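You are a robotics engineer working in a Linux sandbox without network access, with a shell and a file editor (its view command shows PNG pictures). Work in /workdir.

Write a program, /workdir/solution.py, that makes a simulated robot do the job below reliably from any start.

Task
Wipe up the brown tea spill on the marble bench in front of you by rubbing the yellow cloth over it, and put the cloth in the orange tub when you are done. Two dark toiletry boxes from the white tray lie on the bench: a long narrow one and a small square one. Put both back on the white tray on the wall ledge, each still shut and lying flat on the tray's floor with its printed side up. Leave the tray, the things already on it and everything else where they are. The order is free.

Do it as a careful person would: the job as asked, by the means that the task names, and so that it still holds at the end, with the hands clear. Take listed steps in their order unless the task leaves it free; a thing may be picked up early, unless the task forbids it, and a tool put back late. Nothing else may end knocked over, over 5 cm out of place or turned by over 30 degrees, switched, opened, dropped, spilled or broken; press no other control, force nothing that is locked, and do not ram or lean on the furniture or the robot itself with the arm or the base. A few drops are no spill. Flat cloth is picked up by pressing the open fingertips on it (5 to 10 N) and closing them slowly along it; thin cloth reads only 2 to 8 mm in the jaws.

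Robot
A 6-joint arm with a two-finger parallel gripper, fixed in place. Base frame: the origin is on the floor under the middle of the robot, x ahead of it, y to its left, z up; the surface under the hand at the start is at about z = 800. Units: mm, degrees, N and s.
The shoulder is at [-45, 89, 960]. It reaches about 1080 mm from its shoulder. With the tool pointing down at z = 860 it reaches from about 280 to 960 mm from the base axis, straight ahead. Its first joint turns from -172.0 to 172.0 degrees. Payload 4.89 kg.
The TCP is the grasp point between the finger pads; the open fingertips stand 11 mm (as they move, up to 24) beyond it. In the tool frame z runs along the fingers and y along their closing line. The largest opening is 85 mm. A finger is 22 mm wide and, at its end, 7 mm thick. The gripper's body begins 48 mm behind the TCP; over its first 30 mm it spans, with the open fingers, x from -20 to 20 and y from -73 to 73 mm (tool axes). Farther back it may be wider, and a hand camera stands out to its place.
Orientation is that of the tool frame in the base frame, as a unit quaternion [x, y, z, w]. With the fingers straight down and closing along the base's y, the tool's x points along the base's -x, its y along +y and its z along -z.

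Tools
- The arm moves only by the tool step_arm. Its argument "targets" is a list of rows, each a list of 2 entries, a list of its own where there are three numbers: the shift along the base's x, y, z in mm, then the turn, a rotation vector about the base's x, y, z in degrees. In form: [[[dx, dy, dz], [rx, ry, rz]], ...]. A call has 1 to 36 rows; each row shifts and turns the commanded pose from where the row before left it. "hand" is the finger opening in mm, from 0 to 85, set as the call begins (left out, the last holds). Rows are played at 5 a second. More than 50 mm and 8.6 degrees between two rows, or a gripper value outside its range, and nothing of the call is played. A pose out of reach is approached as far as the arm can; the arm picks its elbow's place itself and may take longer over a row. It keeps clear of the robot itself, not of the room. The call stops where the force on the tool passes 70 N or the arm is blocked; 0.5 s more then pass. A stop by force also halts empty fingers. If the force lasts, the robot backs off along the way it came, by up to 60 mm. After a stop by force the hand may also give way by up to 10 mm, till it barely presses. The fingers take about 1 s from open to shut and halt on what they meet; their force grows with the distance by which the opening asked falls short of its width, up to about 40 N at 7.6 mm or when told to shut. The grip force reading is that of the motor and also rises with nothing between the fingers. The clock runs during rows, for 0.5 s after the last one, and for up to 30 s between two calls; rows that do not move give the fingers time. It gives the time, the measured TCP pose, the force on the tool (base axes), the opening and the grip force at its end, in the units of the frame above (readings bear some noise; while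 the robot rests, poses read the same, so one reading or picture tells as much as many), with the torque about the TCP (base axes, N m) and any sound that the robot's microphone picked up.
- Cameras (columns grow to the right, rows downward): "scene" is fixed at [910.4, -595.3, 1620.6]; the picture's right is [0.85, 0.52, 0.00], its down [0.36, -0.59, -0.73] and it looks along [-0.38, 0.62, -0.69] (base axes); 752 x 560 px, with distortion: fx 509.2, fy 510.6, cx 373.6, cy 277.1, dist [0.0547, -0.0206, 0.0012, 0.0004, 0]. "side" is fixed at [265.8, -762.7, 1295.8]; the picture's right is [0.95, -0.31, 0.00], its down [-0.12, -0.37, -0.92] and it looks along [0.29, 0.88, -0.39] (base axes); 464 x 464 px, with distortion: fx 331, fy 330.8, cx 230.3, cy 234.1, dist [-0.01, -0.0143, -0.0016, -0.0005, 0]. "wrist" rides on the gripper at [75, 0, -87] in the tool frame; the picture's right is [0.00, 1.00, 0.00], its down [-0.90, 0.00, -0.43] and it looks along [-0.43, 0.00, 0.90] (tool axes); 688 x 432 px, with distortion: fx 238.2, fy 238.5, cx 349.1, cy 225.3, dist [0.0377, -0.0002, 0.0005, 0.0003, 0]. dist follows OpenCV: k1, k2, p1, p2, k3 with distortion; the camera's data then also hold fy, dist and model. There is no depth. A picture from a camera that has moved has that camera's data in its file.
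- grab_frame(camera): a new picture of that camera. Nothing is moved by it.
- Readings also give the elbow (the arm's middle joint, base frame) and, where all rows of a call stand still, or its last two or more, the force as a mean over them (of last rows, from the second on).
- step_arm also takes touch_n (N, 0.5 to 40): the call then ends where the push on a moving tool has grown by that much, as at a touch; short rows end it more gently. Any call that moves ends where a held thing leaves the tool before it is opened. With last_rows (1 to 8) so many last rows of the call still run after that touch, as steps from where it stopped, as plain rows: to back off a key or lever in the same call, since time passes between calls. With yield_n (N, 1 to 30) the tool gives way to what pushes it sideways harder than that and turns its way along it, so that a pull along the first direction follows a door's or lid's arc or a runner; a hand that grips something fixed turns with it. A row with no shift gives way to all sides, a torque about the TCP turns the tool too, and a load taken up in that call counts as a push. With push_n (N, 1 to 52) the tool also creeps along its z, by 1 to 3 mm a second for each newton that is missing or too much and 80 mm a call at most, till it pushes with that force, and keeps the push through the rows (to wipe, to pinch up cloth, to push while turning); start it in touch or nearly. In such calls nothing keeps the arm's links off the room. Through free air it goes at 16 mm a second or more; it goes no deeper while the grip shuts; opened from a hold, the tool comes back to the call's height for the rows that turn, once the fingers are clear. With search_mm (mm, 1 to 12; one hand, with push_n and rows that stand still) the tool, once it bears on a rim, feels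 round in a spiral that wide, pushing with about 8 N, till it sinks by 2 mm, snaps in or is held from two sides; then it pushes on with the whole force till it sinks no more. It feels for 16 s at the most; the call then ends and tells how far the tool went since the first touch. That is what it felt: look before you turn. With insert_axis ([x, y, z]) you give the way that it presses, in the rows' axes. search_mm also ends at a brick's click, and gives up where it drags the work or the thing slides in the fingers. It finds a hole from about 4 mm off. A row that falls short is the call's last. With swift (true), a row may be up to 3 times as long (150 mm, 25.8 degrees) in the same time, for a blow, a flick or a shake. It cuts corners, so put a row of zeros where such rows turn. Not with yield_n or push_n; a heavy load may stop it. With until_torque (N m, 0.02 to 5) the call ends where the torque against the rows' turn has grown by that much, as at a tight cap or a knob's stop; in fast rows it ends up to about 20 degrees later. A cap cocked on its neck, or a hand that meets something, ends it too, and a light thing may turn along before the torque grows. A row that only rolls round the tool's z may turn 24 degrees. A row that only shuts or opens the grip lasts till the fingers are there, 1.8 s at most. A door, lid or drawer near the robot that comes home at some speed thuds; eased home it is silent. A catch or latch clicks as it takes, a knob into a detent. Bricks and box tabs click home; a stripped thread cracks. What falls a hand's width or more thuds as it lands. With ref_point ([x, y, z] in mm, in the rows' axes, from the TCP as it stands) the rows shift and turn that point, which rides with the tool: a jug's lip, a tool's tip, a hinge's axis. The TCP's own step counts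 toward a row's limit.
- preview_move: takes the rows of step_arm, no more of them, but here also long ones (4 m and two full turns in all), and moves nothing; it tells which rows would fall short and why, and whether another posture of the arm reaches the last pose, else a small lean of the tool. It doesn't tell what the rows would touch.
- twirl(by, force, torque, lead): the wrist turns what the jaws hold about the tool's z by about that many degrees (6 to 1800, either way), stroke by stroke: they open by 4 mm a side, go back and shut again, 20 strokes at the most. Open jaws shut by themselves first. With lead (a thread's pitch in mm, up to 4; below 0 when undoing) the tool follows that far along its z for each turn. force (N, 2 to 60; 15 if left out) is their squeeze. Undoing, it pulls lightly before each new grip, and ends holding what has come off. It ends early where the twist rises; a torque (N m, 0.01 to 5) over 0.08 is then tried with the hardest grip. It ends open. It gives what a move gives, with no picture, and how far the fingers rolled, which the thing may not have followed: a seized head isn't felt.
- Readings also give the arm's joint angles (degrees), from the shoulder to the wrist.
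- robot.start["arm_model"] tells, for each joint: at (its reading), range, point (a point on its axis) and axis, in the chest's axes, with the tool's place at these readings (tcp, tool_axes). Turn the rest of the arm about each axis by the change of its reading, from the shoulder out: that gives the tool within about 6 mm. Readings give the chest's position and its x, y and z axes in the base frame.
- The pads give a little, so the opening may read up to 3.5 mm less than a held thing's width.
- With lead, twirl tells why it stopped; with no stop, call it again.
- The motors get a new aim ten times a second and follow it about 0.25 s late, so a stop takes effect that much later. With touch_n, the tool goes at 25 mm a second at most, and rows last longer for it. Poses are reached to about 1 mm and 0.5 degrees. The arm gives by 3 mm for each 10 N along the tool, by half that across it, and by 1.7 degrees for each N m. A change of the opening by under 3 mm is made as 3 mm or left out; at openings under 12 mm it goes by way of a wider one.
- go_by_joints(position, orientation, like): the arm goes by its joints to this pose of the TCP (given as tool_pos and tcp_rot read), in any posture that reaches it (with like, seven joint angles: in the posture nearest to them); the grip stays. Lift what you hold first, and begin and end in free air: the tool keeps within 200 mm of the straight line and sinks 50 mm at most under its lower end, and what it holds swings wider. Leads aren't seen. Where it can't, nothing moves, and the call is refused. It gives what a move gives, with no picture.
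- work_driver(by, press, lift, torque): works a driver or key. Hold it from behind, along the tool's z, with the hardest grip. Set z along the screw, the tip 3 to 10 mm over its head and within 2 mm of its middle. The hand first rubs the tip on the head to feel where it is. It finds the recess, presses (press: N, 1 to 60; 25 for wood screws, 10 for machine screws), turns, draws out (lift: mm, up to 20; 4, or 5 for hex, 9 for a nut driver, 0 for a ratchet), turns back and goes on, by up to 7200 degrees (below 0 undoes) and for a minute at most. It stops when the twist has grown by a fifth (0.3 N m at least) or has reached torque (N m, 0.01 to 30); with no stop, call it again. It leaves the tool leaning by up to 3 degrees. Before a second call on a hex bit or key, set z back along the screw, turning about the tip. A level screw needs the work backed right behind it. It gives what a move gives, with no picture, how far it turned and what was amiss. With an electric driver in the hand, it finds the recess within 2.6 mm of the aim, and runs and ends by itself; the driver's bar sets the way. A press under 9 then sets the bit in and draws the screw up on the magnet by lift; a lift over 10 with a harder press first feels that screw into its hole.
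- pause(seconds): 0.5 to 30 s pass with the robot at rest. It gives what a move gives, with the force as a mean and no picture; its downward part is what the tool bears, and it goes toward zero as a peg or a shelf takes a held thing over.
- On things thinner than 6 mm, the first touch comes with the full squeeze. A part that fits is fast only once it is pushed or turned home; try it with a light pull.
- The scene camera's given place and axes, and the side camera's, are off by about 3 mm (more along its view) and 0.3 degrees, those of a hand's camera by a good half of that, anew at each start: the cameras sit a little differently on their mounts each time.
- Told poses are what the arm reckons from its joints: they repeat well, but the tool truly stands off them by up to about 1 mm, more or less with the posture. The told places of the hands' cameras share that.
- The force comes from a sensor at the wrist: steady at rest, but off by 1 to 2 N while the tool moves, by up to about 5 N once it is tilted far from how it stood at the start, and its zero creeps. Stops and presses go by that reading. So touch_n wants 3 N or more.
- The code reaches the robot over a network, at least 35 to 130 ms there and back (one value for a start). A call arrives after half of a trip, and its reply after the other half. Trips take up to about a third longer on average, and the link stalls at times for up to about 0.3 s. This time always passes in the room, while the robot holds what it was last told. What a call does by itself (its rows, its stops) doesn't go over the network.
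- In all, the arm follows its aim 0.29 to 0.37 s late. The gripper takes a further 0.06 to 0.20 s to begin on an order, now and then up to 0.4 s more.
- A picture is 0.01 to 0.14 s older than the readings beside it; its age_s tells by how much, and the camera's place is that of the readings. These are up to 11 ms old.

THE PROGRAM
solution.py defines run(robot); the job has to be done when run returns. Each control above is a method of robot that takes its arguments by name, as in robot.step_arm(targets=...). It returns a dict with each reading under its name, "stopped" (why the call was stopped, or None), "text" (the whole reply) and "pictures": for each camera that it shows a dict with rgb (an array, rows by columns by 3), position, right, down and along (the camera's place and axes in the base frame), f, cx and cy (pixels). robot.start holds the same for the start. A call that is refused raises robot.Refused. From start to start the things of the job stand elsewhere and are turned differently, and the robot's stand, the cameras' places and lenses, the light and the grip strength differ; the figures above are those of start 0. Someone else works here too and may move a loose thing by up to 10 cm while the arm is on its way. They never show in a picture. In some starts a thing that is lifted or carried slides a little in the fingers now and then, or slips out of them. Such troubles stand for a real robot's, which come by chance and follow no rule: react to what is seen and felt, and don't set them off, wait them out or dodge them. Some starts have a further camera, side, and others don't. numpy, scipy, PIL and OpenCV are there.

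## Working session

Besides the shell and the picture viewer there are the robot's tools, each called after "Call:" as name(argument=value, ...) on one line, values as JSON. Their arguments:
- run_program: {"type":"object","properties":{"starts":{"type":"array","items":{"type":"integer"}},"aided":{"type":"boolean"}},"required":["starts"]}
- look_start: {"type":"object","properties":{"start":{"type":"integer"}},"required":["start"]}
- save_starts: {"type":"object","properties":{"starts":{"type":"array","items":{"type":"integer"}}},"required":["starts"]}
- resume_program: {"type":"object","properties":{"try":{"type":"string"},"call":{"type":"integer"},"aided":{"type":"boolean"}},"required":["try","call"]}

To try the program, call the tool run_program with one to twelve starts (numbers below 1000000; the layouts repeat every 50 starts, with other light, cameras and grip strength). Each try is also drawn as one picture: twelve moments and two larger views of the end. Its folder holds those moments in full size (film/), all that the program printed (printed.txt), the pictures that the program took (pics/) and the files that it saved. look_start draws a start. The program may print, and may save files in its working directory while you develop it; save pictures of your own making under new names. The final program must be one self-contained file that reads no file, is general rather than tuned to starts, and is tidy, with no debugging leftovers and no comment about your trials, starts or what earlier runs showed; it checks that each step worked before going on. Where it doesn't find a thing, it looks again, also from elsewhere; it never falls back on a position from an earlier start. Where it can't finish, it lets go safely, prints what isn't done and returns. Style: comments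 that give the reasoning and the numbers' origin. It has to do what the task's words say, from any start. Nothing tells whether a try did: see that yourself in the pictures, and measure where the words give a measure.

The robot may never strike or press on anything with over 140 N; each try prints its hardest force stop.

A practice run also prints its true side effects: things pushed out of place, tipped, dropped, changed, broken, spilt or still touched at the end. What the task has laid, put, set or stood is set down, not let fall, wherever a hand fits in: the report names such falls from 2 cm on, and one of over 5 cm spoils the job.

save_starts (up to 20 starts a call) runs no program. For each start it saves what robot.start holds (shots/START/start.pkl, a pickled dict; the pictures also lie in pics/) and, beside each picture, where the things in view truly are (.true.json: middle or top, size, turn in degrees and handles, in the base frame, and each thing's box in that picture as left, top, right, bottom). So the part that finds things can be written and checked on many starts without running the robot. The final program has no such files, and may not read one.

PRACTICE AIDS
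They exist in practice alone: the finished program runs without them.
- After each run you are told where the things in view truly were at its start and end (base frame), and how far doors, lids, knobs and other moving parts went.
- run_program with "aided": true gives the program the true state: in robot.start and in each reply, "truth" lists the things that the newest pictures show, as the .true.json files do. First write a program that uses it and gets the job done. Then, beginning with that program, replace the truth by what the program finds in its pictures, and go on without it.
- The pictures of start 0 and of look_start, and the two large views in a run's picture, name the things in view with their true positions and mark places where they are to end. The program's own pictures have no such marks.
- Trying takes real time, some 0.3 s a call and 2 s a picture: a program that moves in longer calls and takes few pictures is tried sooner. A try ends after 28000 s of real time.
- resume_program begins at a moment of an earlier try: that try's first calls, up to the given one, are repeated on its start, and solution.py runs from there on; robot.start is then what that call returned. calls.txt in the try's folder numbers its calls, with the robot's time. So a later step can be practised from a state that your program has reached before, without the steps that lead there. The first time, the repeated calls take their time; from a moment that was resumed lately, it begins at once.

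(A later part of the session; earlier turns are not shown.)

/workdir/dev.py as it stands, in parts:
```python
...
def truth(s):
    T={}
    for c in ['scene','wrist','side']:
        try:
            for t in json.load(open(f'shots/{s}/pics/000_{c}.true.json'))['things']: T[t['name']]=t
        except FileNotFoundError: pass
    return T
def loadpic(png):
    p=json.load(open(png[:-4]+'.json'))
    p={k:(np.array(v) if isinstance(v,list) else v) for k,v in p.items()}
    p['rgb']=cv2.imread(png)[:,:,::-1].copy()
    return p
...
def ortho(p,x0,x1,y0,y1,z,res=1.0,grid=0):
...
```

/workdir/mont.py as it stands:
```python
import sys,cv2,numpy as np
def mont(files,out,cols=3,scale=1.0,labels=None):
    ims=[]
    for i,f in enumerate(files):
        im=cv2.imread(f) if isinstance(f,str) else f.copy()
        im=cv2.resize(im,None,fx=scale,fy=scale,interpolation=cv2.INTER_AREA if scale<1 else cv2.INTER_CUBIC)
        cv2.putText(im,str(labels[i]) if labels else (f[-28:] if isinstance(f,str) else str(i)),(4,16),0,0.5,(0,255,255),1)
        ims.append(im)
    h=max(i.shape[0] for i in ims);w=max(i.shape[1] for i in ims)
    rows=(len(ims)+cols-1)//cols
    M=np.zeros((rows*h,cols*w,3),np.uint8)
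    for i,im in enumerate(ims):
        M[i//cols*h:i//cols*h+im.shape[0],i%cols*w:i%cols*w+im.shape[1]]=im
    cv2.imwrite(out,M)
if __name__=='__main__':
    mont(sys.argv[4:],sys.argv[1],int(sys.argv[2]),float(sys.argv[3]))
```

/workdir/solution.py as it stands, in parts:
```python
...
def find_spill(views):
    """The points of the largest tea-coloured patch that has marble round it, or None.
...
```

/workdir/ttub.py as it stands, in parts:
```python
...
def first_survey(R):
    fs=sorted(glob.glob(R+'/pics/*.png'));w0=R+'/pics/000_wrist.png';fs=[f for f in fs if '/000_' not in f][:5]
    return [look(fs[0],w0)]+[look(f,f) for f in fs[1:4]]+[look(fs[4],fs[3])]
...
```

Call:
run_program(starts=[247,347,285,302,304,314,327,430,543,661,772,898])

```text
start 247: the program ran to its end; ended at 244 s after 120 calls; force stops 0; side effects: none; picture: runs/028_start247/film.png
truly, at the start (base frame, mm): microfibre cloth middle [325.0, 502.0, 811.0], its own corners [[240.0, 532.0, 803.0], [247.0, 514.0, 806.0], [234.0, 503.0, 804.0], [242.0, 528.0, 821.0]], 30% lying open; cleaning tub middle [644.0, 541.0, 841.0], turned -47.0 degrees; soap box middle [520.0, -60.0, 808.0], turned -90.0 degrees; amenity tray middle [955.0, -39.0, 808.0], turned 179.0 degrees; dental kit box middle [380.0, -100.0, 810.0], turned -90.0 degrees; toilet cloth middle [523.0, 359.0, 812.0], its own corners [[476.0, 416.0, 803.0], [471.0, 407.0, 808.0], [455.0, 399.0, 810.0], [474.0, 416.0, 820.0]], 28% lying open; spray trigger middle [583.0, 687.0, 998.0], turned to -0.0 degrees (shut 0.0, open 20.0); spray cleaner middle [584.0, 655.0, 927.0], turned 90.0 degrees
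truly, at the end (base frame, mm): microfibre cloth middle [679.0, 507.0, 825.0], its own corners [[631.0, 508.0, 808.0], [609.0, 518.0, 815.0], [596.0, 504.0, 814.0], [606.0, 528.0, 832.0]], 25% lying open; cleaning tub middle [644.0, 541.0, 841.0], turned -47.0 degrees; soap box middle [876.0, -69.0, 811.0], turned -90.0 degrees; amenity tray middle [955.0, -39.0, 808.0], turned 179.0 degrees; dental kit box middle [938.0, -11.0, 813.0], turned -1.0 degrees; dental kit box flap middle [842.0, -10.0, 813.0], turned to 0.0 degrees (shut 0.0, open 88.0); soap box flap middle [876.0, -42.0, 811.0], turned to 0.0 degrees (shut 0.0, open 88.0); shower cap box middle [975.0, -90.0, 811.0], turned 174.0 degrees; shower cap box flap middle [1002.0, -92.0, 811.0], turned to 0.0 degrees (shut 0.0, open 88.0); shampoo miniature middle [1070.0, -85.0, 813.0], turned 179.0 degrees; lid middle [1070.0, -107.0, 813.0], turned 179.0 degrees; lid middle [640.0, -130.0, 849.0], turned -90.0 degrees; lid middle [635.0, -170.0, 849.0], turned -90.0 degrees; bath gel miniature middle [640.0, -130.0, 827.0], turned -90.0 degrees; fan switch middle [1073.0, 175.0, 1313.0], turned to -9.0 degrees (shut -9.0, open 9.0); lotion miniature middle [635.0, -170.0, 827.0], turned -90.0 degrees
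truly, parts that move: spray trigger turns from 0 (shut) to 20 (open) degrees: -0 at the start, -0 to -0 on the way, -0 at the end; dental kit box flap turns from 0 (shut) to 88 (open) degrees: 0 at the start, 0 to 0 on the way, 0 at the end; soap box flap turns from 0 (shut) to 88 (open) degrees: 0 at the start, 0 to 0 on the way, 0 at the end; basin tap lever turns from 0 (shut) to 25 (open) degrees: -0 at the start, -0 to -0 on the way, -0 at the end; tap collar turns from -45 (shut) to 45 (open) degrees: -0 at the start, -0 to -0 on the way, -0 at the end; fan switch turns from -9 (shut) to 9 (open) degrees: -9 at the start, -9 to -9 on the way, -9 at the end; light switch turns from -9 (shut) to 9 (open) degrees: 9 at the start, 9 to 9 on the way, 9 at the end; shower cap box flap turns from 0 (shut) to 88 (open) degrees: 0 at the start, 0 to 0 on the way, 0 at the end
All done.

start 347: the program ran to its end; ended at 244 s after 120 calls; force stops 0; side effects: none; picture: runs/028_start347/film.png
truly, at the start (base frame, mm): microfibre cloth middle [325.0, 502.0, 811.0], its own corners [[240.0, 532.0, 803.0], [247.0, 514.0, 806.0], [234.0, 503.0, 804.0], [242.0, 528.0, 821.0]], 30% lying open; cleaning tub middle [644.0, 541.0, 841.0], turned -47.0 degrees; soap box middle [520.0, -60.0, 808.0], turned -90.0 degrees; amenity tray middle [955.0, -39.0, 808.0], turned 179.0 degrees; dental kit box middle [380.0, -100.0, 810.0], turned -90.0 degrees; toilet cloth middle [523.0, 359.0, 812.0], its own corners [[476.0, 416.0, 803.0], [471.0, 407.0, 808.0], [455.0, 399.0, 810.0], [474.0, 416.0, 820.0]], 28% lying open; basin plug middle [540.0, 265.0, 813.0], turned -90.0 degrees; nail brush middle [545.0, 180.0, 817.0], turned -96.0 degrees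; sponge middle [630.0, 195.0, 816.0]; dental kit box flap middle [380.0, -4.0, 810.0], turned to 0.0 degrees (shut 0.0, open 88.0); glass cloth middle [595.0, 53.0, 811.0], its own corners [[534.0, 114.0, 803.0], [530.0, 103.0, 808.0], [516.0, 94.0, 811.0], [537.0, 115.0, 818.0]], 28% lying open; soap box flap middle [520.0, -33.0, 808.0], turned to 0.0 degrees (shut 0.0, open 88.0)
truly, at the end (base frame, mm): microfibre cloth middle [679.0, 506.0, 824.0], its own corners [[627.0, 512.0, 808.0], [609.0, 521.0, 817.0], [595.0, 509.0, 816.0], [607.0, 528.0, 835.0]], 25% lying open; cleaning tub middle [644.0, 541.0, 841.0], turned -47.0 degrees; soap box middle [874.0, -71.0, 811.0], turned -91.0 degrees; amenity tray middle [955.0, -39.0, 808.0], turned 179.0 degrees; dental kit box middle [936.0, -11.0, 813.0], turned 0.0 degrees; dental kit box flap middle [840.0, -11.0, 813.0], turned to 0.0 degrees (shut 0.0, open 88.0); soap box flap middle [875.0, -44.0, 811.0], turned to 0.0 degrees (shut 0.0, open 88.0); shower cap box middle [975.0, -90.0, 811.0], turned 174.0 degrees; shower cap box flap middle [1002.0, -92.0, 811.0], turned to 0.0 degrees (shut 0.0, open 88.0); shampoo miniature middle [1070.0, -85.0, 813.0], turned 179.0 degrees; lid middle [640.0, -130.0, 849.0], turned -90.0 degrees; lid middle [1070.0, -107.0, 813.0], turned 179.0 degrees; lid middle [635.0, -170.0, 849.0], turned -90.0 degrees; bath gel miniature middle [640.0, -130.0, 827.0], turned -90.0 degrees; fan switch middle [1073.0, 175.0, 1313.0], turned to -9.0 degrees (shut -9.0, open 9.0); lotion miniature middle [635.0, -170.0, 827.0], turned -90.0 degrees
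truly, parts that move: dental kit box flap turns from 0 (shut) to 88 (open) degrees: 0 at the start, 0 to 0 on the way, 0 at the end; soap box flap turns from 0 (shut) to 88 (open) degrees: 0 at the start, 0 to 0 on the way, 0 at the end; spray trigger turns from 0 (shut) to 20 (open) degrees: -0 at the start, -0 to -0 on the way, -0 at the end; basin tap lever turns from 0 (shut) to 25 (open) degrees: -0 at the start, -0 to -0 on the way, -0 at the end; tap collar turns from -45 (shut) to 45 (open) degrees: -0 at the start, -0 to -0 on the way, -0 at the end; fan switch turns from -9 (shut) to 9 (open) degrees: -9 at the start, -9 to -9 on the way, -9 at the end; light switch turns from -9 (shut) to 9 (open) degrees: 9 at the start, 9 to 9 on the way, 9 at the end; shower cap box flap turns from 0 (shut) to 88 (open) degrees: 0 at the start, 0 to 0 on the way, 0 at the end
All done.

start 285: the program ran to its end; ended at 238 s after 120 calls; force stops 0; side effects: none; picture: runs/028_start285/film.png
truly, at the start (base frame, mm): microfibre cloth middle [375.0, 502.0, 811.0], its own corners [[290.0, 531.0, 803.0], [297.0, 514.0, 806.0], [284.0, 503.0, 804.0], [292.0, 528.0, 821.0]], 30% lying open; cleaning tub middle [694.0, 541.0, 841.0], turned -47.0 degrees; soap box middle [570.0, -60.0, 808.0], turned -90.0 degrees; amenity tray middle [1045.0, 279.0, 808.0], turned -82.0 degrees; dental kit box middle [430.0, -100.0, 810.0], turned -90.0 degrees; measuring jug middle [626.0, -280.0, 873.0], turned 180.0 degrees; tumbler middle [595.0, -180.0, 846.0], turned -90.0 degrees; lid middle [685.0, -170.0, 849.0], turned -90.0 degrees; lid middle [690.0, -130.0, 849.0], turned -90.0 degrees; lotion miniature middle [685.0, -170.0, 827.0],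 turned -90.0 degrees; soap wrapper middle [634.0, -119.0, 807.0], its own corners [[605.0, -94.0, 800.0], [604.0, -143.0, 800.0], [664.0, -144.0, 800.0], [665.0, -96.0, 800.0]], 70% lying open; bath gel miniature middle [690.0, -130.0, 827.0], turned -90.0 degrees; soap box flap middle [570.0, -33.0, 808.0], turned to 0.0 degrees (shut 0.0, open 88.0); soap wrapper middle [702.0, -211.0, 807.0], its own corners [[680.0, -243.0, 800.0], [729.0, -239.0, 800.0], [723.0, -179.0, 800.0], [675.0, -183.0, 800.0]], 69% lying open; dental kit box flap middle [430.0, -4.0, 810.0], turned to 0.0 degrees (shut 0.0, open 88.0)
truly, at the end (base frame, mm): microfibre cloth middle [740.0, 502.0, 829.0], its own corners [[697.0, 489.0, 808.0], [702.0, 485.0, 815.0], [660.0, 506.0, 808.0], [670.0, 522.0, 811.0]], 22% lying open; cleaning tub middle [694.0, 541.0, 841.0], turned -47.0 degrees; soap box middle [1060.0, 204.0, 811.0], turned -96.0 degrees; amenity tray middle [1045.0, 279.0, 808.0], turned -82.0 degrees; dental kit box middle [1015.0, 302.0, 813.0], turned 84.0 degrees; sponge middle [680.0, 195.0, 816.0]; dental kit box flap middle [1004.0, 207.0, 813.0], turned to 0.0 degrees (shut 0.0, open 88.0); soap box flap middle [1063.0, 231.0, 811.0], turned to 0.0 degrees (shut 0.0, open 88.0); nail brush middle [595.0, 180.0, 817.0], turned -96.0 degrees; basin plug middle [590.0, 265.0, 813.0], turned -90.0 degrees; light switch middle [1123.0, 203.0, 1315.0], turned to 9.0 degrees (shut -9.0, open 9.0); glass cloth middle [645.0, 53.0, 811.0], its own corners [[584.0, 114.0, 803.0], [580.0, 103.0, 808.0], [566.0, 94.0, 811.0], [587.0, 115.0, 818.0]], 28% lying open; fan switch middle [1123.0, 175.0, 1313.0], turned to -9.0 degrees (shut -9.0, open 9.0); shower cap box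 middle [1092.0, 306.0, 811.0], turned -87.0 degrees; shower cap box flap middle [1091.0, 333.0, 811.0], turned to 0.0 degrees (shut 0.0, open 88.0); toilet cloth middle [573.0, 359.0, 812.0], its own corners [[526.0, 416.0, 803.0], [521.0, 407.0, 808.0], [505.0, 399.0, 810.0], [524.0, 416.0, 820.0]], 28% lying open
truly, parts that move: soap box flap turns from 0 (shut) to 88 (open) degrees: 0 at the start, 0 to 0 on the way, 0 at the end; dental kit box flap turns from 0 (shut) to 88 (open) degrees: 0 at the start, 0 to 0 on the way, 0 at the end; spray trigger turns from 0 (shut) to 20 (open) degrees: -0 at the start, -0 to -0 on the way, -0 at the end; basin tap lever turns from 0 (shut) to 25 (open) degrees: -0 at the start, -0 to -0 on the way, -0 at the end; tap collar turns from -45 (shut) to 45 (open) degrees: -0 at the start, -0 to -0 on the way, -0 at the end; shower cap box flap turns from 0 (shut) to 88 (open) degrees: 0 at the start, 0 to 0 on the way, 0 at the end; light switch turns from -9 (shut) to 9 (open) degrees: 9 at the start, 9 to 9 on the way, 9 at the end; fan switch turns from -9 (shut) to 9 (open) degrees: -9 at the start, -9 to -9 on the way, -9 at the end
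All done.

start 302: the program ran to its end; ended at 246 s after 120 calls; force stops 0; side effects: none; picture: runs/028_start302/film.png
truly, at the start (base frame, mm): microfibre cloth middle [325.0, 502.0, 811.0], its own corners [[240.0, 532.0, 803.0], [247.0, 515.0, 806.0], [234.0, 503.0, 804.0], [242.0, 528.0, 821.0]], 30% lying open; cleaning tub middle [643.0, 541.0, 841.0], turned -47.0 degrees; soap box middle [520.0, -60.0, 808.0], turned -90.0 degrees; amenity tray middle [962.0, 122.0, 808.0], turned -89.0 degrees; dental kit box middle [380.0, -100.0, 810.0], turned -90.0 degrees; lid middle [640.0, -130.0, 849.0], turned -90.0 degrees; lid middle [635.0, -170.0, 849.0], turned -90.0 degrees; tumbler middle [545.0, -180.0, 846.0], turned -90.0 degrees; bath gel miniature middle [640.0, -130.0, 827.0], turned -90.0 degrees; measuring jug middle [576.0, -280.0, 873.0], turned 180.0 degrees; soap box flap middle [520.0, -33.0, 808.0], turned to 0.0 degrees (shut 0.0, open 88.0); soap wrapper middle [584.0, -119.0, 807.0], its own corners [[555.0, -94.0, 800.0], [554.0, -143.0, 800.0], [614.0, -144.0, 800.0], [615.0, -95.0, 800.0]], 70% lying open; lotion miniature middle [635.0, -170.0, 827.0], turned -90.0 degrees; glass cloth middle [595.0, 53.0, 811.0], its own corners [[534.0, 114.0, 803.0], [530.0, 104.0, 808.0], [516.0, 95.0, 811.0], [537.0, 115.0, 818.0]], 28% lying open; soap wrapper middle [652.0, -211.0, 807.0], its own corners [[630.0, -243.0, 800.0], [679.0, -239.0, 800.0], [673.0, -179.0, 800.0], [625.0, -183.0, 800.0]], 69% lying open; dental kit box flap middle [380.0, -4.0, 810.0], turned to 0.0 degrees (shut 0.0, open 88.0)
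truly, at the end (base frame, mm): microfibre cloth middle [680.0, 499.0, 827.0], its own corners [[635.0, 494.0, 808.0], [627.0, 495.0, 812.0], [596.0, 509.0, 807.0], [611.0, 529.0, 811.0]], 23% lying open; cleaning tub middle [643.0, 541.0, 841.0], turned -47.0 degrees; soap box middle [984.0, 44.0, 811.0], turned -6.0 degrees; amenity tray middle [962.0, 122.0, 808.0], turned -89.0 degrees; dental kit box middle [929.0, 114.0, 813.0], turned 84.0 degrees; soap box flap middle [957.0, 46.0, 811.0], turned to 0.0 degrees (shut 0.0, open 88.0); shower cap box middle [1012.0, 144.0, 811.0], turned -94.0 degrees; shower cap box flap middle [1014.0, 171.0, 811.0], turned to 0.0 degrees (shut 0.0, open 88.0); fan switch middle [1073.0, 175.0, 1313.0], turned to -9.0 degrees (shut -9.0, open 9.0); shampoo miniature middle [1004.0, 239.0, 813.0], turned -89.0 degrees; light switch middle [1073.0, 203.0, 1315.0], turned to 9.0 degrees (shut -9.0, open 9.0); lid middle [1026.0, 239.0, 813.0], turned -89.0 degrees; sponge middle [630.0, 195.0, 816.0]; glass cloth middle [595.0, 53.0, 811.0], its own corners [[534.0, 114.0, 803.0], [530.0, 104.0, 808.0], [516.0, 95.0, 811.0], [537.0, 115.0, 818.0]], 28% lying open; lid middle [640.0, -130.0, 849.0], turned -90.0 degrees; nail brush middle [545.0, 180.0, 817.0], turned -96.0 degrees
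truly, parts that move: soap box flap turns from 0 (shut) to 88 (open) degrees: 0 at the start, 0 to 0 on the way, 0 at the end; dental kit box flap turns from 0 (shut) to 88 (open) degrees: 0 at the start, 0 to 0 on the way, 0 at the end; spray trigger turns from 0 (shut) to 20 (open) degrees: -0 at the start, -0 to -0 on the way, -0 at the end; basin tap lever turns from 0 (shut) to 25 (open) degrees: -0 at the start, -0 to -0 on the way, -0 at the end; tap collar turns from -45 (shut) to 45 (open) degrees: -0 at the start, -0 to -0 on the way, -0 at the end; fan switch turns from -9 (shut) to 9 (open) degrees: -9 at the start, -9 to -9 on the way, -9 at the end; light switch turns from -9 (shut) to 9 (open) degrees: 9 at the start, 9 to 9 on the way, 9 at the end; shower cap box flap turns from 0 (shut) to 88 (open) degrees: 0 at the start, 0 to 0 on the way, 0 at the end
All done.

start 304: the program ran to its end; ended at 243 s after 120 calls; force stops 0; side effects: none; picture: runs/028_start304/film.png
truly, at the start (base frame, mm): microfibre cloth middle [325.0, 402.0, 811.0], its own corners [[240.0, 432.0, 803.0], [247.0, 415.0, 806.0], [234.0, 403.0, 804.0], [242.0, 428.0, 821.0]], 30% lying open; cleaning tub middle [643.0, 441.0, 841.0], turned -47.0 degrees; soap box middle [520.0, -160.0, 808.0], turned -90.0 degrees; amenity tray middle [962.0, -136.0, 808.0], turned 60.0 degrees; dental kit box middle [380.0, -200.0, 810.0], turned -90.0 degrees; nail brush middle [545.0, 80.0, 817.0], turned -96.0 degrees; basin plug middle [540.0, 165.0, 813.0], turned -90.0 degrees; toilet cloth middle [523.0, 259.0, 812.0], its own corners [[476.0, 317.0, 803.0], [471.0, 307.0, 808.0], [455.0, 299.0, 810.0], [474.0, 316.0, 820.0]], 28% lying open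; sponge middle [630.0, 95.0, 816.0]
truly, at the end (base frame, mm): microfibre cloth middle [684.0, 396.0, 825.0], its own corners [[635.0, 401.0, 808.0], [613.0, 412.0, 815.0], [600.0, 399.0, 814.0], [611.0, 423.0, 831.0]], 25% lying open; cleaning tub middle [643.0, 441.0, 841.0], turned -47.0 degrees; soap box middle [976.0, -61.0, 811.0], turned -143.0 degrees; amenity tray middle [962.0, -136.0, 808.0], turned 60.0 degrees; dental kit box middle [979.0, -145.0, 813.0], turned 45.0 degrees; shower cap box flap middle [893.0, -151.0, 811.0], turned to 0.0 degrees (shut 0.0, open 88.0); shower cap box middle [908.0, -129.0, 811.0], turned 55.0 degrees; lid middle [846.0, -203.0, 813.0], turned 60.0 degrees; shampoo miniature middle [866.0, -214.0, 813.0], turned 60.0 degrees; dental kit box flap middle [912.0, -213.0, 813.0], turned to 0.0 degrees (shut 0.0, open 88.0); lid middle [640.0, -230.0, 849.0], turned -90.0 degrees; lid middle [635.0, -270.0, 849.0], turned -90.0 degrees; bath gel miniature middle [640.0, -230.0, 827.0], turned -90.0 degrees; fan switch middle [1073.0, 75.0, 1313.0], turned to -9.0 degrees (shut -9.0, open 9.0); lotion miniature middle [635.0, -270.0, 827.0], turned -90.0 degrees; glass cloth middle [595.0, -47.0, 811.0], its own corners [[534.0, 14.0, 803.0], [530.0, 4.0, 808.0], [516.0, -5.0, 811.0], [537.0, 15.0, 818.0]], 28% lying open
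truly, parts that move: spray trigger turns from 0 (shut) to 20 (open) degrees: -0 at the start, -0 to -0 on the way, -0 at the end; dental kit box flap turns from 0 (shut) to 88 (open) degrees: 0 at the start, 0 to 0 on the way, 0 at the end; soap box flap turns from 0 (shut) to 88 (open) degrees: 0 at the start, -0.1 to 0 on the way, 0 at the end; toilet lid turns from 0 (shut) to 54 (open) degrees: -0 at the start, -0 to -0 on the way, -0 at the end; basin tap lever turns from 0 (shut) to 25 (open) degrees: -0 at the start, -0 to -0 on the way, -0 at the end; tap collar turns from -45 (shut) to 45 (open) degrees: -0 at the start, -0 to -0 on the way, -0 at the end; shower cap box flap turns from 0 (shut) to 88 (open) degrees: 0 at the start, 0 to 0 on the way, 0 at the end; fan switch turns from -9 (shut) to 9 (open) degrees: -9 at the start, -9 to -9 on the way, -9 at the end
All done.

start 314: the program ran to its end; ended at 241 s after 120 calls; force stops 0; side effects: none; picture: runs/028_start314/film.png
truly, at the start (base frame, mm): microfibre cloth middle [325.0, 402.0, 811.0], its own corners [[240.0, 432.0, 803.0], [247.0, 415.0, 806.0], [234.0, 403.0, 804.0], [242.0, 428.0, 821.0]], 30% lying open; cleaning tub middle [643.0, 441.0, 841.0], turned -47.0 degrees; soap box middle [520.0, -160.0, 808.0], turned -90.0 degrees; amenity tray middle [949.0, -40.0, 808.0], turned 59.0 degrees; dental kit box middle [380.0, -200.0, 810.0], turned -90.0 degrees; lid middle [640.0, -230.0, 849.0], turned -90.0 degrees; glass cloth middle [595.0, -47.0, 811.0], its own corners [[534.0, 14.0, 803.0], [530.0, 4.0, 808.0], [516.0, -5.0, 811.0], [537.0, 15.0, 818.0]], 28% lying open; lid middle [635.0, -270.0, 849.0], turned -90.0 degrees; bath gel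 miniature middle [640.0, -230.0, 827.0], turned -90.0 degrees; soap box flap middle [520.0, -133.0, 808.0], turned to 0.0 degrees (shut 0.0, open 88.0); soap wrapper middle [584.0, -219.0, 807.0], its own corners [[555.0, -194.0, 800.0], [554.0, -243.0, 800.0], [614.0, -244.0, 800.0], [615.0, -195.0, 800.0]], 70% lying open; lotion miniature middle [635.0, -270.0, 827.0], turned -90.0 degrees; tumbler middle [545.0, -280.0, 846.0], turned -90.0 degrees; nail brush middle [545.0, 80.0, 817.0], turned -96.0 degrees; sponge middle [630.0, 95.0, 816.0]; lid middle [832.0, -105.0, 813.0], turned 59.0 degrees
truly, at the end (base frame, mm): microfibre cloth middle [682.0, 401.0, 827.0], its own corners [[665.0, 378.0, 809.0], [620.0, 417.0, 807.0], [601.0, 405.0, 808.0], [611.0, 426.0, 816.0]], 23% lying open; cleaning tub middle [643.0, 441.0, 841.0], turned -47.0 degrees; soap box middle [955.0, 26.0, 811.0], turned -38.0 degrees; amenity tray middle [949.0, -40.0, 808.0], turned 59.0 degrees; dental kit box middle [963.0, -62.0, 813.0], turned 52.0 degrees; shower cap box flap middle [879.0, -54.0, 811.0], turned to 0.0 degrees (shut 0.0, open 88.0); shower cap box middle [895.0, -32.0, 811.0], turned 54.0 degrees; lid middle [832.0, -105.0, 813.0], turned 59.0 degrees; shampoo miniature middle [852.0, -117.0, 813.0], turned 59.0 degrees; soap box flap middle [934.0, 42.0, 811.0], turned to 0.0 degrees (shut 0.0, open 88.0); dental kit box flap middle [904.0, -138.0, 813.0], turned to 0.0 degrees (shut 0.0, open 88.0); fan switch middle [1073.0, 75.0, 1313.0], turned to -9.0 degrees (shut -9.0, open 9.0); light switch middle [1073.0, 103.0, 1315.0], turned to 9.0 degrees (shut -9.0, open 9.0); sponge middle [630.0, 95.0, 816.0]; glass cloth middle [595.0, -47.0, 811.0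], its own corners [[534.0, 14.0, 803.0], [530.0, 4.0, 808.0], [516.0, -5.0, 811.0], [537.0, 15.0, 818.0]], 28% lying open; lid middle [640.0, -230.0, 849.0], turned -90.0 degrees
truly, parts that move: soap box flap turns from 0 (shut) to 88 (open) degrees: 0 at the start, 0 to 0 on the way, 0 at the end; dental kit box flap turns from 0 (shut) to 88 (open) degrees: 0 at the start, 0 to 0 on the way, 0 at the end; spray trigger turns from 0 (shut) to 20 (open) degrees: -0 at the start, -0 to -0 on the way, -0 at the end; basin tap lever turns from 0 (shut) to 25 (open) degrees: -0 at the start, -0 to -0 on the way, -0 at the end; tap collar turns from -45 (shut) to 45 (open) degrees: -0 at the start, -0 to -0 on the way, -0 at the end; shower cap box flap turns from 0 (shut) to 88 (open) degrees: 0 at the start, 0 to 0 on the way, 0 at the end; fan switch turns from -9 (shut) to 9 (open) degrees: -9 at the start, -9 to -9 on the way, -9 at the end; light switch turns from -9 (shut) to 9 (open) degrees: 9 at the start, 9 to 9 on the way, 9 at the end
All done.

start 327: the program ran to its end; ended at 240 s after 120 calls; force stops 0; side effects: none; picture: runs/028_start327/film.png
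truly, at the start (base frame, mm): microfibre cloth middle [375.0, 402.0, 811.0], its own corners [[290.0, 431.0, 803.0], [297.0, 414.0, 806.0], [284.0, 403.0, 804.0], [292.0, 428.0, 821.0]], 30% lying open; cleaning tub middle [694.0, 441.0, 841.0], turned -47.0 degrees; soap box middle [570.0, -160.0, 808.0], turned -90.0 degrees; amenity tray middle [987.0, -137.0, 808.0], turned -71.0 degrees; dental kit box middle [430.0, -200.0, 810.0], turned -90.0 degrees; toilet cloth middle [573.0, 259.0, 812.0], its own corners [[526.0, 316.0, 803.0], [521.0, 307.0, 808.0], [505.0, 299.0, 810.0], [524.0, 316.0, 820.0]], 28% lying open; spray trigger middle [633.0, 587.0, 998.0], turned to -0.0 degrees (shut 0.0, open 20.0); basin plug middle [590.0, 165.0, 813.0], turned -90.0 degrees
truly, at the end (base frame, mm): microfibre cloth middle [725.0, 394.0, 827.0], its own corners [[680.0, 392.0, 808.0], [658.0, 408.0, 815.0], [644.0, 396.0, 816.0], [655.0, 416.0, 830.0]], 24% lying open; cleaning tub middle [694.0, 441.0, 841.0], turned -47.0 degrees; soap box middle [1037.0, -197.0, 811.0], turned -79.0 degrees; amenity tray middle [987.0, -137.0, 808.0], turned -71.0 degrees; dental kit box middle [949.0, -139.0, 813.0], turned -71.0 degrees; dental kit box flap middle [918.0, -48.0, 813.0], turned to 0.0 degrees (shut 0.0, open 88.0); lid middle [690.0, -230.0, 849.0], turned -90.0 degrees; lid middle [685.0, -270.0, 849.0], turned -90.0 degrees; bath gel miniature middle [690.0, -230.0, 827.0], turned -90.0 degrees; shower cap box middle [1028.0, -101.0, 811.0], turned -76.0 degrees; shower cap box flap middle [1021.0, -75.0, 811.0], turned to 0.0 degrees (shut 0.0, open 88.0); shampoo miniature middle [991.0, -14.0, 813.0], turned -71.0 degrees; soap box flap middle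 [1032.0, -171.0, 811.0], turned to 0.0 degrees (shut 0.0, open 88.0); lotion miniature middle [685.0, -270.0, 827.0], turned -90.0 degrees; lid middle [1013.0, -6.0, 813.0], turned -71.0 degrees; glass cloth middle [645.0, -47.0, 811.0], its own corners [[584.0, 14.0, 803.0], [580.0, 3.0, 808.0], [566.0, -6.0, 811.0], [587.0, 15.0, 818.0]], 28% lying open
truly, parts that move: spray trigger turns from 0 (shut) to 20 (open) degrees: -0 at the start, -0 to -0 on the way, -0 at the end; dental kit box flap turns from 0 (shut) to 88 (open) degrees: 0 at the start, 0 to 0 on the way, 0 at the end; soap box flap turns from 0 (shut) to 88 (open) degrees: 0 at the start, -0.1 to 0 on the way, 0 at the end; basin tap lever turns from 0 (shut) to 25 (open) degrees: -0 at the start, -0 to -0 on the way, -0 at the end; tap collar turns from -45 (shut) to 45 (open) degrees: -0 at the start, -0 to -0 on the way, -0 at the end; shower cap box flap turns from 0 (shut) to 88 (open) degrees: 0 at the start, 0 to 0 on the way, 0 at the end; fan switch turns from -9 (shut) to 9 (open) degrees: -9 at the start, -9 to -9 on the way, -9 at the end; light switch turns from -9 (shut) to 9 (open) degrees: 9 at the start, 9 to 9 on the way, 9 at the end
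All done.

start 430: the program ran to its end; ended at 240 s after 120 calls; force stops 0; side effects: none; picture: runs/028_start430/film.png
truly, at the start (base frame, mm): microfibre cloth middle [375.0, 402.0, 811.0], its own corners [[290.0, 432.0, 803.0], [297.0, 415.0, 806.0], [284.0, 403.0, 804.0], [292.0, 428.0, 821.0]], 30% lying open; cleaning tub middle [693.0, 441.0, 841.0], turned -47.0 degrees; soap box middle [570.0, -160.0, 808.0], turned -90.0 degrees; amenity tray middle [999.0, 1.0, 808.0], turned 90.0 degrees; dental kit box middle [430.0, -200.0, 810.0], turned -90.0 degrees; toilet cloth middle [573.0, 259.0, 812.0], its own corners [[526.0, 317.0, 803.0], [521.0, 307.0, 808.0], [505.0, 299.0, 810.0], [524.0, 316.0, 820.0]], 28% lying open; basin plug middle [590.0, 165.0, 813.0], turned -90.0 degrees; spray trigger middle [632.0, 587.0, 998.0], turned to -0.0 degrees (shut 0.0, open 20.0); nail brush middle [595.0, 80.0, 817.0], turned -96.0 degrees; spray cleaner middle [634.0, 555.0, 927.0], turned 90.0 degrees; sponge middle [680.0, 95.0, 816.0]
truly, at the end (base frame, mm): microfibre cloth middle [735.0, 404.0, 827.0], its own corners [[684.0, 398.0, 808.0], [682.0, 394.0, 813.0], [652.0, 401.0, 808.0], [662.0, 423.0, 811.0]], 23% lying open; cleaning tub middle [693.0, 441.0, 841.0], turned -47.0 degrees; soap box middle [966.0, 78.0, 811.0], turned 1.0 degrees; amenity tray middle [999.0, 1.0, 808.0], turned 90.0 degrees; dental kit box middle [1016.0, 19.0, 813.0], turned 75.0 degrees; shower cap box middle [949.0, -20.0, 811.0], turned 85.0 degrees; shower cap box flap middle [946.0, -47.0, 811.0], turned to 0.0 degrees (shut 0.0, open 88.0); lid middle [933.0, -115.0, 813.0], turned 90.0 degrees; soap box flap middle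 [939.0, 78.0, 811.0], turned to 0.0 degrees (shut 0.0, open 88.0); shampoo miniature middle [955.0, -115.0, 813.0], turned 90.0 degrees; dental kit box flap middle [992.0, -73.0, 813.0], turned to 0.0 degrees (shut 0.0, open 88.0); sponge middle [680.0, 95.0, 816.0]; glass cloth middle [645.0, -47.0, 811.0], its own corners [[584.0, 14.0, 803.0], [580.0, 4.0, 808.0], [566.0, -5.0, 811.0], [587.0, 15.0, 818.0]], 28% lying open; fan switch middle [1123.0, 75.0, 1313.0], turned to -9.0 degrees (shut -9.0, open 9.0); lid middle [690.0, -230.0, 849.0], turned -90.0 degrees; light switch middle [1123.0, 103.0, 1315.0], turned to 9.0 degrees (shut -9.0, open 9.0)
truly, parts that move: spray trigger turns from 0 (shut) to 20 (open) degrees: -0 at the start, -0 to -0 on the way, -0 at the end; dental kit box flap turns from 0 (shut) to 88 (open) degrees: 0 at the start, 0 to 0 on the way, 0 at the end; soap box flap turns from 0 (shut) to 88 (open) degrees: 0 at the start, 0 to 0 on the way, 0 at the end; basin tap lever turns from 0 (shut) to 25 (open) degrees: -0 at the start, -0 to -0 on the way, -0 at the end; tap collar turns from -45 (shut) to 45 (open) degrees: -0 at the start, -0 to -0 on the way, -0 at the end; shower cap box flap turns from 0 (shut) to 88 (open) degrees: 0 at the start, 0 to 0 on the way, 0 at the end; fan switch turns from -9 (shut) to 9 (open) degrees: -9 at the start, -9 to -9 on the way, -9 at the end; light switch turns from -9 (shut) to 9 (open) degrees: 9 at the start, 9 to 9 on the way, 9 at the end
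All done.

start 543: the program ran to its end; ended at 244 s after 120 calls; force stops 0; side effects: none; picture: runs/028_start543/film.png
truly, at the start (base frame, mm): microfibre cloth middle [325.0, 402.0, 811.0], its own corners [[240.0, 432.0, 803.0], [247.0, 414.0, 806.0], [234.0, 403.0, 804.0], [242.0, 428.0, 821.0]], 30% lying open; cleaning tub middle [644.0, 441.0, 841.0], turned -47.0 degrees; soap box middle [520.0, -160.0, 808.0], turned -90.0 degrees; amenity tray middle [944.0, 47.0, 808.0], turned -154.0 degrees; dental kit box middle [380.0, -200.0, 810.0], turned -90.0 degrees; glass cloth middle [595.0, -47.0, 811.0], its own corners [[534.0, 14.0, 803.0], [530.0, 3.0, 808.0], [516.0, -6.0, 811.0], [537.0, 15.0, 818.0]], 28% lying open; nail brush middle [545.0, 80.0, 817.0], turned -96.0 degrees; soap box flap middle [520.0, -133.0, 808.0], turned to 0.0 degrees (shut 0.0, open 88.0); sponge middle [630.0, 95.0, 816.0]; lid middle [640.0, -230.0, 849.0], turned -90.0 degrees; dental kit box flap middle [380.0, -104.0, 810.0], turned to 0.0 degrees (shut 0.0, open 88.0); lid middle [635.0, -270.0, 849.0], turned -90.0 degrees; basin plug middle [540.0, 165.0, 813.0], turned -90.0 degrees; soap wrapper middle [584.0, -219.0, 807.0], its own corners [[555.0, -194.0, 800.0], [554.0, -243.0, 800.0], [614.0, -244.0, 800.0], [615.0, -196.0, 800.0]], 70% lying open; bath gel miniature middle [640.0, -230.0, 827.0], turned -90.0 degrees; tumbler middle [545.0, -280.0, 846.0], turned -90.0 degrees
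truly, at the end (base frame, mm): microfibre cloth middle [686.0, 392.0, 828.0], its own corners [[646.0, 377.0, 808.0], [644.0, 380.0, 812.0], [604.0, 397.0, 808.0], [616.0, 412.0, 811.0]], 23% lying open; cleaning tub middle [644.0, 441.0, 841.0], turned -47.0 degrees; soap box middle [889.0, -16.0, 811.0], turned -64.0 degrees; amenity tray middle [944.0, 47.0, 808.0], turned -154.0 degrees; dental kit box middle [924.0, 63.0, 813.0], turned 19.0 degrees; dental kit box flap middle [834.0, 32.0, 813.0], turned to 0.0 degrees (shut 0.0, open 88.0); soap box flap middle [877.0, 8.0, 811.0], turned to 0.0 degrees (shut 0.0, open 88.0); shower cap box middle [985.0, 11.0, 811.0], turned -159.0 degrees; shower cap box flap middle [1010.0, 20.0, 811.0], turned to 0.0 degrees (shut 0.0, open 88.0); fan switch middle [1073.0, 75.0, 1313.0], turned to -9.0 degrees (shut -9.0, open 9.0); light switch middle [1073.0, 103.0, 1315.0], turned to 9.0 degrees (shut -9.0, open 9.0); shampoo miniature middle [1067.0, 58.0, 813.0], turned -154.0 degrees; lid middle [1077.0, 38.0, 813.0], turned -154.0 degrees; sponge middle [630.0, 95.0, 816.0]; glass cloth middle [595.0, -47.0, 811.0], its own corners [[534.0, 14.0, 803.0], [530.0, 3.0, 808.0], [516.0, -6.0, 811.0], [537.0, 15.0, 818.0]], 28% lying open; nail brush middle [545.0, 80.0, 817.0], turned -96.0 degrees
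truly, parts that move: soap box flap turns from 0 (shut) to 88 (open) degrees: 0 at the start, 0 to 0 on the way, 0 at the end; dental kit box flap turns from 0 (shut) to 88 (open) degrees: 0 at the start, 0 to 0 on the way, 0 at the end; spray trigger turns from 0 (shut) to 20 (open) degrees: -0 at the start, -0 to -0 on the way, -0 at the end; toilet lid turns from 0 (shut) to 54 (open) degrees: -0 at the start, -0 to -0 on the way, -0 at the end; basin tap lever turns from 0 (shut) to 25 (open) degrees: -0 at the start, -0 to -0 on the way, -0 at the end; tap collar turns from -45 (shut) to 45 (open) degrees: -0 at the start, -0 to -0 on the way, -0 at the end; fan switch turns from -9 (shut) to 9 (open) degrees: -9 at the start, -9 to -9 on the way, -9 at the end; light switch turns from -9 (shut) to 9 (open) degrees: 9 at the start, 9 to 9 on the way, 9 at the end
All done.

start 661: the program ran to its end; ended at 240 s after 120 calls; force stops 0; side effects: none; picture: runs/028_start661/film.png
truly, at the start (base frame, mm): microfibre cloth middle [375.0, 502.0, 811.0], its own corners [[290.0, 532.0, 803.0], [297.0, 515.0, 806.0], [284.0, 503.0, 804.0], [292.0, 528.0, 821.0]], 30% lying open; cleaning tub middle [693.0, 541.0, 841.0], turned -47.0 degrees; soap box middle [570.0, -60.0, 808.0], turned -90.0 degrees; amenity tray middle [995.0, 171.0, 808.0], turned -173.0 degrees; dental kit box middle [430.0, -100.0, 810.0], turned -90.0 degrees; glass cloth middle [645.0, 53.0, 811.0], its own corners [[584.0, 114.0, 803.0], [580.0, 104.0, 808.0], [566.0, 95.0, 811.0], [587.0, 115.0, 818.0]], 28% lying open; soap box flap middle [570.0, -33.0, 808.0], turned to 0.0 degrees (shut 0.0, open 88.0); nail brush middle [595.0, 180.0, 817.0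], turned -96.0 degrees; dental kit box flap middle [430.0, -4.0, 810.0], turned to 0.0 degrees (shut 0.0, open 88.0); lid middle [690.0, -130.0, 849.0], turned -90.0 degrees; sponge middle [680.0, 195.0, 816.0]; soap wrapper middle [634.0, -119.0, 807.0], its own corners [[605.0, -94.0, 800.0], [604.0, -143.0, 800.0], [664.0, -144.0, 800.0], [665.0, -95.0, 800.0]], 70% lying open; lid middle [685.0, -170.0, 849.0], turned -90.0 degrees; tumbler middle [595.0, -180.0, 846.0], turned -90.0 degrees; bath gel miniature middle [690.0, -130.0, 827.0], turned -90.0 degrees; basin plug middle [590.0, 265.0, 813.0], turned -90.0 degrees
truly, at the end (base frame, mm): microfibre cloth middle [734.0, 497.0, 829.0], its own corners [[689.0, 484.0, 808.0], [693.0, 479.0, 813.0], [656.0, 501.0, 808.0], [666.0, 520.0, 812.0]], 22% lying open; cleaning tub middle [693.0, 541.0, 841.0], turned -47.0 degrees; soap box middle [921.0, 127.0, 811.0], turned -83.0 degrees; amenity tray middle [995.0, 171.0, 808.0], turned -173.0 degrees; dental kit box middle [975.0, 199.0, 813.0], turned 7.0 degrees; dental kit box flap middle [879.0, 188.0, 813.0], turned to 0.0 degrees (shut 0.0, open 88.0); soap box flap middle [917.0, 153.0, 811.0], turned to 0.0 degrees (shut 0.0, open 88.0); sponge middle [680.0, 195.0, 816.0]; shower cap box middle [1022.0, 123.0, 811.0], turned -178.0 degrees; fan switch middle [1123.0, 175.0, 1313.0], turned to -9.0 degrees (shut -9.0, open 9.0); glass cloth middle [645.0, 53.0, 811.0], its own corners [[584.0, 114.0, 803.0], [580.0, 104.0, 808.0], [566.0, 95.0, 811.0], [587.0, 115.0, 818.0]], 28% lying open; light switch middle [1123.0, 203.0, 1315.0], turned to 9.0 degrees (shut -9.0, open 9.0); nail brush middle [595.0, 180.0, 817.0], turned -96.0 degrees;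 shampoo miniature middle [1115.0, 141.0, 813.0], turned -173.0 degrees; lid middle [1118.0, 119.0, 813.0], turned -173.0 degrees; basin plug middle [590.0, 265.0, 813.0], turned -90.0 degrees
truly, parts that move: soap box flap turns from 0 (shut) to 88 (open) degrees: 0 at the start, 0 to 0 on the way, 0 at the end; dental kit box flap turns from 0 (shut) to 88 (open) degrees: 0 at the start, 0 to 0 on the way, 0 at the end; spray trigger turns from 0 (shut) to 20 (open) degrees: -0 at the start, -0 to -0 on the way, -0 at the end; basin tap lever turns from 0 (shut) to 25 (open) degrees: -0 at the start, -0 to -0 on the way, -0 at the end; tap collar turns from -45 (shut) to 45 (open) degrees: -0 at the start, -0 to -0 on the way, -0 at the end; fan switch turns from -9 (shut) to 9 (open) degrees: -9 at the start, -9 to -9 on the way, -9 at the end; light switch turns from -9 (shut) to 9 (open) degrees: 9 at the start, 9 to 9 on the way, 9 at the end; hose stop cock turns from 0 (shut) to 90 (open) degrees: 0 at the start, 0 to 0 on the way, 0 at the end
All done.

start 772: the program ran to its end; ended at 246 s after 120 calls; force stops 0; side effects: none; picture: runs/028_start772/film.png
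truly, at the start (base frame, mm): microfibre cloth middle [375.0, 502.0, 811.0], its own corners [[290.0, 531.0, 803.0], [297.0, 514.0, 806.0], [284.0, 503.0, 804.0], [292.0, 528.0, 821.0]], 30% lying open; cleaning tub middle [694.0, 541.0, 841.0], turned -47.0 degrees; soap box middle [570.0, -60.0, 808.0], turned -90.0 degrees; amenity tray middle [985.0, 152.0, 808.0], turned -15.0 degrees; dental kit box middle [430.0, -100.0, 810.0], turned -90.0 degrees; dental kit box flap middle [430.0, -4.0, 810.0], turned to 0.0 degrees (shut 0.0, open 88.0); soap box flap middle [570.0, -33.0, 808.0], turned to 0.0 degrees (shut 0.0, open 88.0); glass cloth middle [645.0, 53.0, 811.0], its own corners [[584.0, 114.0, 803.0], [580.0, 103.0, 808.0], [566.0, 94.0, 811.0], [587.0, 115.0, 818.0]], 28% lying open; nail brush middle [595.0, 180.0, 817.0], turned -96.0 degrees; lid middle [690.0, -130.0, 849.0], turned -90.0 degrees; tumbler middle [595.0, -180.0, 846.0], turned -90.0 degrees; soap wrapper middle [634.0, -119.0, 807.0], its own corners [[605.0, -94.0, 800.0], [604.0, -143.0, 800.0], [664.0, -144.0, 800.0], [665.0, -96.0, 800.0]], 70% lying open; lid middle [685.0, -170.0, 849.0], turned -90.0 degrees; bath gel miniature middle [690.0, -130.0, 827.0], turned -90.0 degrees; lotion miniature middle [685.0, -170.0, 827.0], turned -90.0 degrees; sponge middle [680.0, 195.0, 816.0]
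truly, at the end (base frame, mm): microfibre cloth middle [726.0, 494.0, 828.0], its own corners [[674.0, 486.0, 808.0], [680.0, 478.0, 814.0], [648.0, 494.0, 809.0], [656.0, 515.0, 814.0]], 23% lying open; cleaning tub middle [694.0, 541.0, 841.0], turned -47.0 degrees; soap box middle [1045.0, 164.0, 811.0], turned -98.0 degrees; amenity tray middle [985.0, 152.0, 808.0], turned -15.0 degrees; dental kit box middle [975.0, 113.0, 813.0], turned -16.0 degrees; dental kit box flap middle [882.0, 139.0, 813.0], turned to 0.0 degrees (shut 0.0, open 88.0); shampoo miniature middle [885.0, 225.0, 813.0], turned -16.0 degrees; lid middle [891.0, 247.0, 813.0], turned -16.0 degrees; shower cap box flap middle [953.0, 215.0, 811.0], turned to 0.0 degrees (shut 0.0, open 88.0); shower cap box middle [979.0, 206.0, 811.0], turned -20.0 degrees; sponge middle [680.0, 195.0, 816.0]; soap box flap middle [1049.0, 190.0, 811.0], turned to 0.0 degrees (shut 0.0, open 88.0); glass cloth middle [645.0, 53.0, 811.0], its own corners [[584.0, 114.0, 803.0], [580.0, 103.0, 808.0], [566.0, 94.0, 811.0], [587.0, 115.0, 818.0]], 28% lying open; fan switch middle [1123.0, 175.0, 1313.0], turned to -9.0 degrees (shut -9.0, open 9.0); light switch middle [1123.0, 203.0, 1315.0], turned to 9.0 degrees (shut -9.0, open 9.0); nail brush middle [595.0, 180.0, 817.0], turned -96.0 degrees
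truly, parts that move: dental kit box flap turns from 0 (shut) to 88 (open) degrees: 0 at the start, 0 to 0 on the way, 0 at the end; soap box flap turns from 0 (shut) to 88 (open) degrees: 0 at the start, 0 to 0 on the way, 0 at the end; spray trigger turns from 0 (shut) to 20 (open) degrees: -0 at the start, -0 to -0 on the way, -0 at the end; basin tap lever turns from 0 (shut) to 25 (open) degrees: -0 at the start, -0 to -0 on the way, -0 at the end; tap collar turns from -45 (shut) to 45 (open) degrees: -0 at the start, -0 to -0 on the way, -0 at the end; shower cap box flap turns from 0 (shut) to 88 (open) degrees: 0 at the start, 0 to 0 on the way, 0 at the end; fan switch turns from -9 (shut) to 9 (open) degrees: -9 at the start, -9 to -9 on the way, -9 at the end; light switch turns from -9 (shut) to 9 (open) degrees: 9 at the start, 9 to 9 on the way, 9 at the end
All done.

start 898: the program ran to its end; ended at 240 s after 120 calls; force stops 0; side effects: none; picture: runs/028_start898/film.png
truly, at the start (base frame, mm): microfibre cloth middle [325.0, 502.0, 811.0], its own corners [[240.0, 532.0, 803.0], [247.0, 514.0, 806.0], [234.0, 503.0, 804.0], [242.0, 528.0, 821.0]], 30% lying open; cleaning tub middle [644.0, 541.0, 841.0], turned -47.0 degrees; soap box middle [520.0, -60.0, 808.0], turned -90.0 degrees; amenity tray middle [909.0, -4.0, 808.0], turned 104.0 degrees; dental kit box middle [380.0, -100.0, 810.0], turned -90.0 degrees; lid middle [640.0, -130.0, 849.0], turned -90.0 degrees; lid middle [635.0, -170.0, 849.0], turned -90.0 degrees; soap box flap middle [520.0, -33.0, 808.0], turned to 0.0 degrees (shut 0.0, open 88.0); glass cloth middle [595.0, 53.0, 811.0], its own corners [[534.0, 114.0, 803.0], [530.0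, 103.0, 808.0], [516.0, 94.0, 811.0], [537.0, 115.0, 818.0]], 28% lying open; bath gel miniature middle [640.0, -130.0, 827.0], turned -90.0 degrees; tumbler middle [545.0, -180.0, 846.0], turned -90.0 degrees; soap wrapper middle [584.0, -119.0, 807.0], its own corners [[555.0, -94.0, 800.0], [554.0, -143.0, 800.0], [614.0, -144.0, 800.0], [615.0, -96.0, 800.0]], 70% lying open; lotion miniature middle [635.0, -170.0, 827.0], turned -90.0 degrees; measuring jug middle [576.0, -280.0, 873.0], turned 180.0 degrees; dental kit box flap middle [380.0, -4.0, 810.0], turned to 0.0 degrees (shut 0.0, open 88.0); nail brush middle [545.0, 180.0, 817.0], turned -96.0 degrees
truly, at the end (base frame, mm): microfibre cloth middle [678.0, 496.0, 826.0], its own corners [[634.0, 501.0, 808.0], [611.0, 516.0, 813.0], [596.0, 501.0, 814.0], [607.0, 524.0, 828.0]], 24% lying open; cleaning tub middle [644.0, 541.0, 841.0], turned -47.0 degrees; soap box middle [867.0, 46.0, 811.0], turned 7.0 degrees; amenity tray middle [909.0, -4.0, 808.0], turned 104.0 degrees; dental kit box middle [935.0, -9.0, 813.0], turned 97.0 degrees; shower cap box middle [865.0, -37.0, 811.0], turned 99.0 degrees; shower cap box flap middle [869.0, -63.0, 811.0], turned to 0.0 degrees (shut 0.0, open 88.0); soap box flap middle [840.0, 43.0, 811.0], turned to 0.0 degrees (shut 0.0, open 88.0); shampoo miniature middle [894.0, -127.0, 814.0], turned 104.0 degrees; lid middle [873.0, -133.0, 813.0], turned 104.0 degrees; lid middle [640.0, -130.0, 849.0], turned -90.0 degrees; lid middle [635.0, -170.0, 849.0], turned -90.0 degrees; bath gel miniature middle [640.0, -130.0, 827.0], turned -90.0 degrees; lotion miniature middle [635.0, -170.0, 827.0], turned -90.0 degrees; fan switch middle [1073.0, 175.0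, 1313.0], turned to -9.0 degrees (shut -9.0, open 9.0); glass cloth middle [595.0, 53.0, 811.0], its own corners [[534.0, 114.0, 803.0], [530.0, 103.0, 808.0], [516.0, 94.0, 811.0], [537.0, 115.0, 818.0]], 28% lying open
truly, parts that move: soap box flap turns from 0 (shut) to 88 (open) degrees: 0 at the start, 0 to 0 on the way, 0 at the end; dental kit box flap turns from 0 (shut) to 88 (open) degrees: 0 at the start, 0 to 0 on the way, 0 at the end; spray trigger turns from 0 (shut) to 20 (open) degrees: -0 at the start, -0 to -0 on the way, -0 at the end; basin tap lever turns from 0 (shut) to 25 (open) degrees: -0 at the start, -0 to -0 on the way, -0 at the end; tap collar turns from -45 (shut) to 45 (open) degrees: -0 at the start, -0 to -0 on the way, -0 at the end; shower cap box flap turns from 0 (shut) to 88 (open) degrees: 0 at the start, 0 to 0 on the way, 0 at the end; fan switch turns from -9 (shut) to 9 (open) degrees: -9 at the start, -9 to -9 on the way, -9 at the end; light switch turns from -9 (shut) to 9 (open) degrees: 9 at the start, 9 to 9 on the way, 9 at the end
All done.
```

```bash
cd /workdir && cat > t16.py <<'E'
from ttub import *
import mont,ttray,re
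A=[];L=[];B=[];M=[]
for R in sorted(glob.glob('runs/028_*')):
    s=int(R.split('start')[1]);T=dev.truth(s%50)
    fs=sorted(glob.glob(R+'/pics/*wrist.png'))
    sp=find_spill(first_survey(R));c=sp.mean(0)
    before=min(fs[1:4],key=lambda f:abs(dev.loadpic(f)['position'][1]-c[1]))
    for f,n in ((before,'before'),(fs[6],'after')):
        A.append(dev.ortho(dev.loadpic(f),c[0]-110,c[0]+110,c[1]-110,c[1]+110,800,1));L.append(f'{s} {n}')
    t=T['amenity tray']['centre'];u=T['cleaning tub']['centre']
    B.append(dev.ortho(dev.loadpic(fs[-2]),t[0]-180,t[0]+180,t[1]-180,t[1]+180,815,1.15));M.append(f'{s} tray')
    B.append(dev.ortho(dev.loadpic(fs[9]),u[0]-220,u[0]+220,u[1]-220,u[1]+220,860,1.4));M.append(f'{s} tub')
mont.mont(A,'v/a.png',6,1,L);mont.mont(B,'v/b.png',6,1,M)
E
python t16.py; md5sum solution.py runs/028_start247/solution.py; grep -n -i -E "debug|open\(|truth|start [0-9]|trial|imwrite|pickle" solution.py; grep -n "print(" solution.py; sed -n 88,96p runs/028_start247/calls.txt | cut -c1-220
```

```text
2f9005c0aeabcfd4410fac189c0fade6  solution.py
2f9005c0aeabcfd4410fac189c0fade6  runs/028_start247/solution.py
559:def shows_print(views, box):
1082:                print(f'taking the {self.held.name} back: {trouble}')
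1303:            if min(shares) > best and allowed(box.middle[None])[0] and shows_print(close, box):
1397:                and shows_print(self.tray_views, box))
1429:                print(f'{aim}: {trouble}')
1434:                print(f'freeing the hand: {trouble}')
1448:    print('Not done: ' + '; '.join(undone) if undone else 'All done.')
88 189.3 s step_arm
89 189.3 s grab_frame
90 195.1 s step_arm
91 195.1 s grab_frame
92 196.6 s step_arm
93 196.7 s grab_frame
94 198.4 s step_arm
95 198.4 s grab_frame
96 199.9 s step_arm
```

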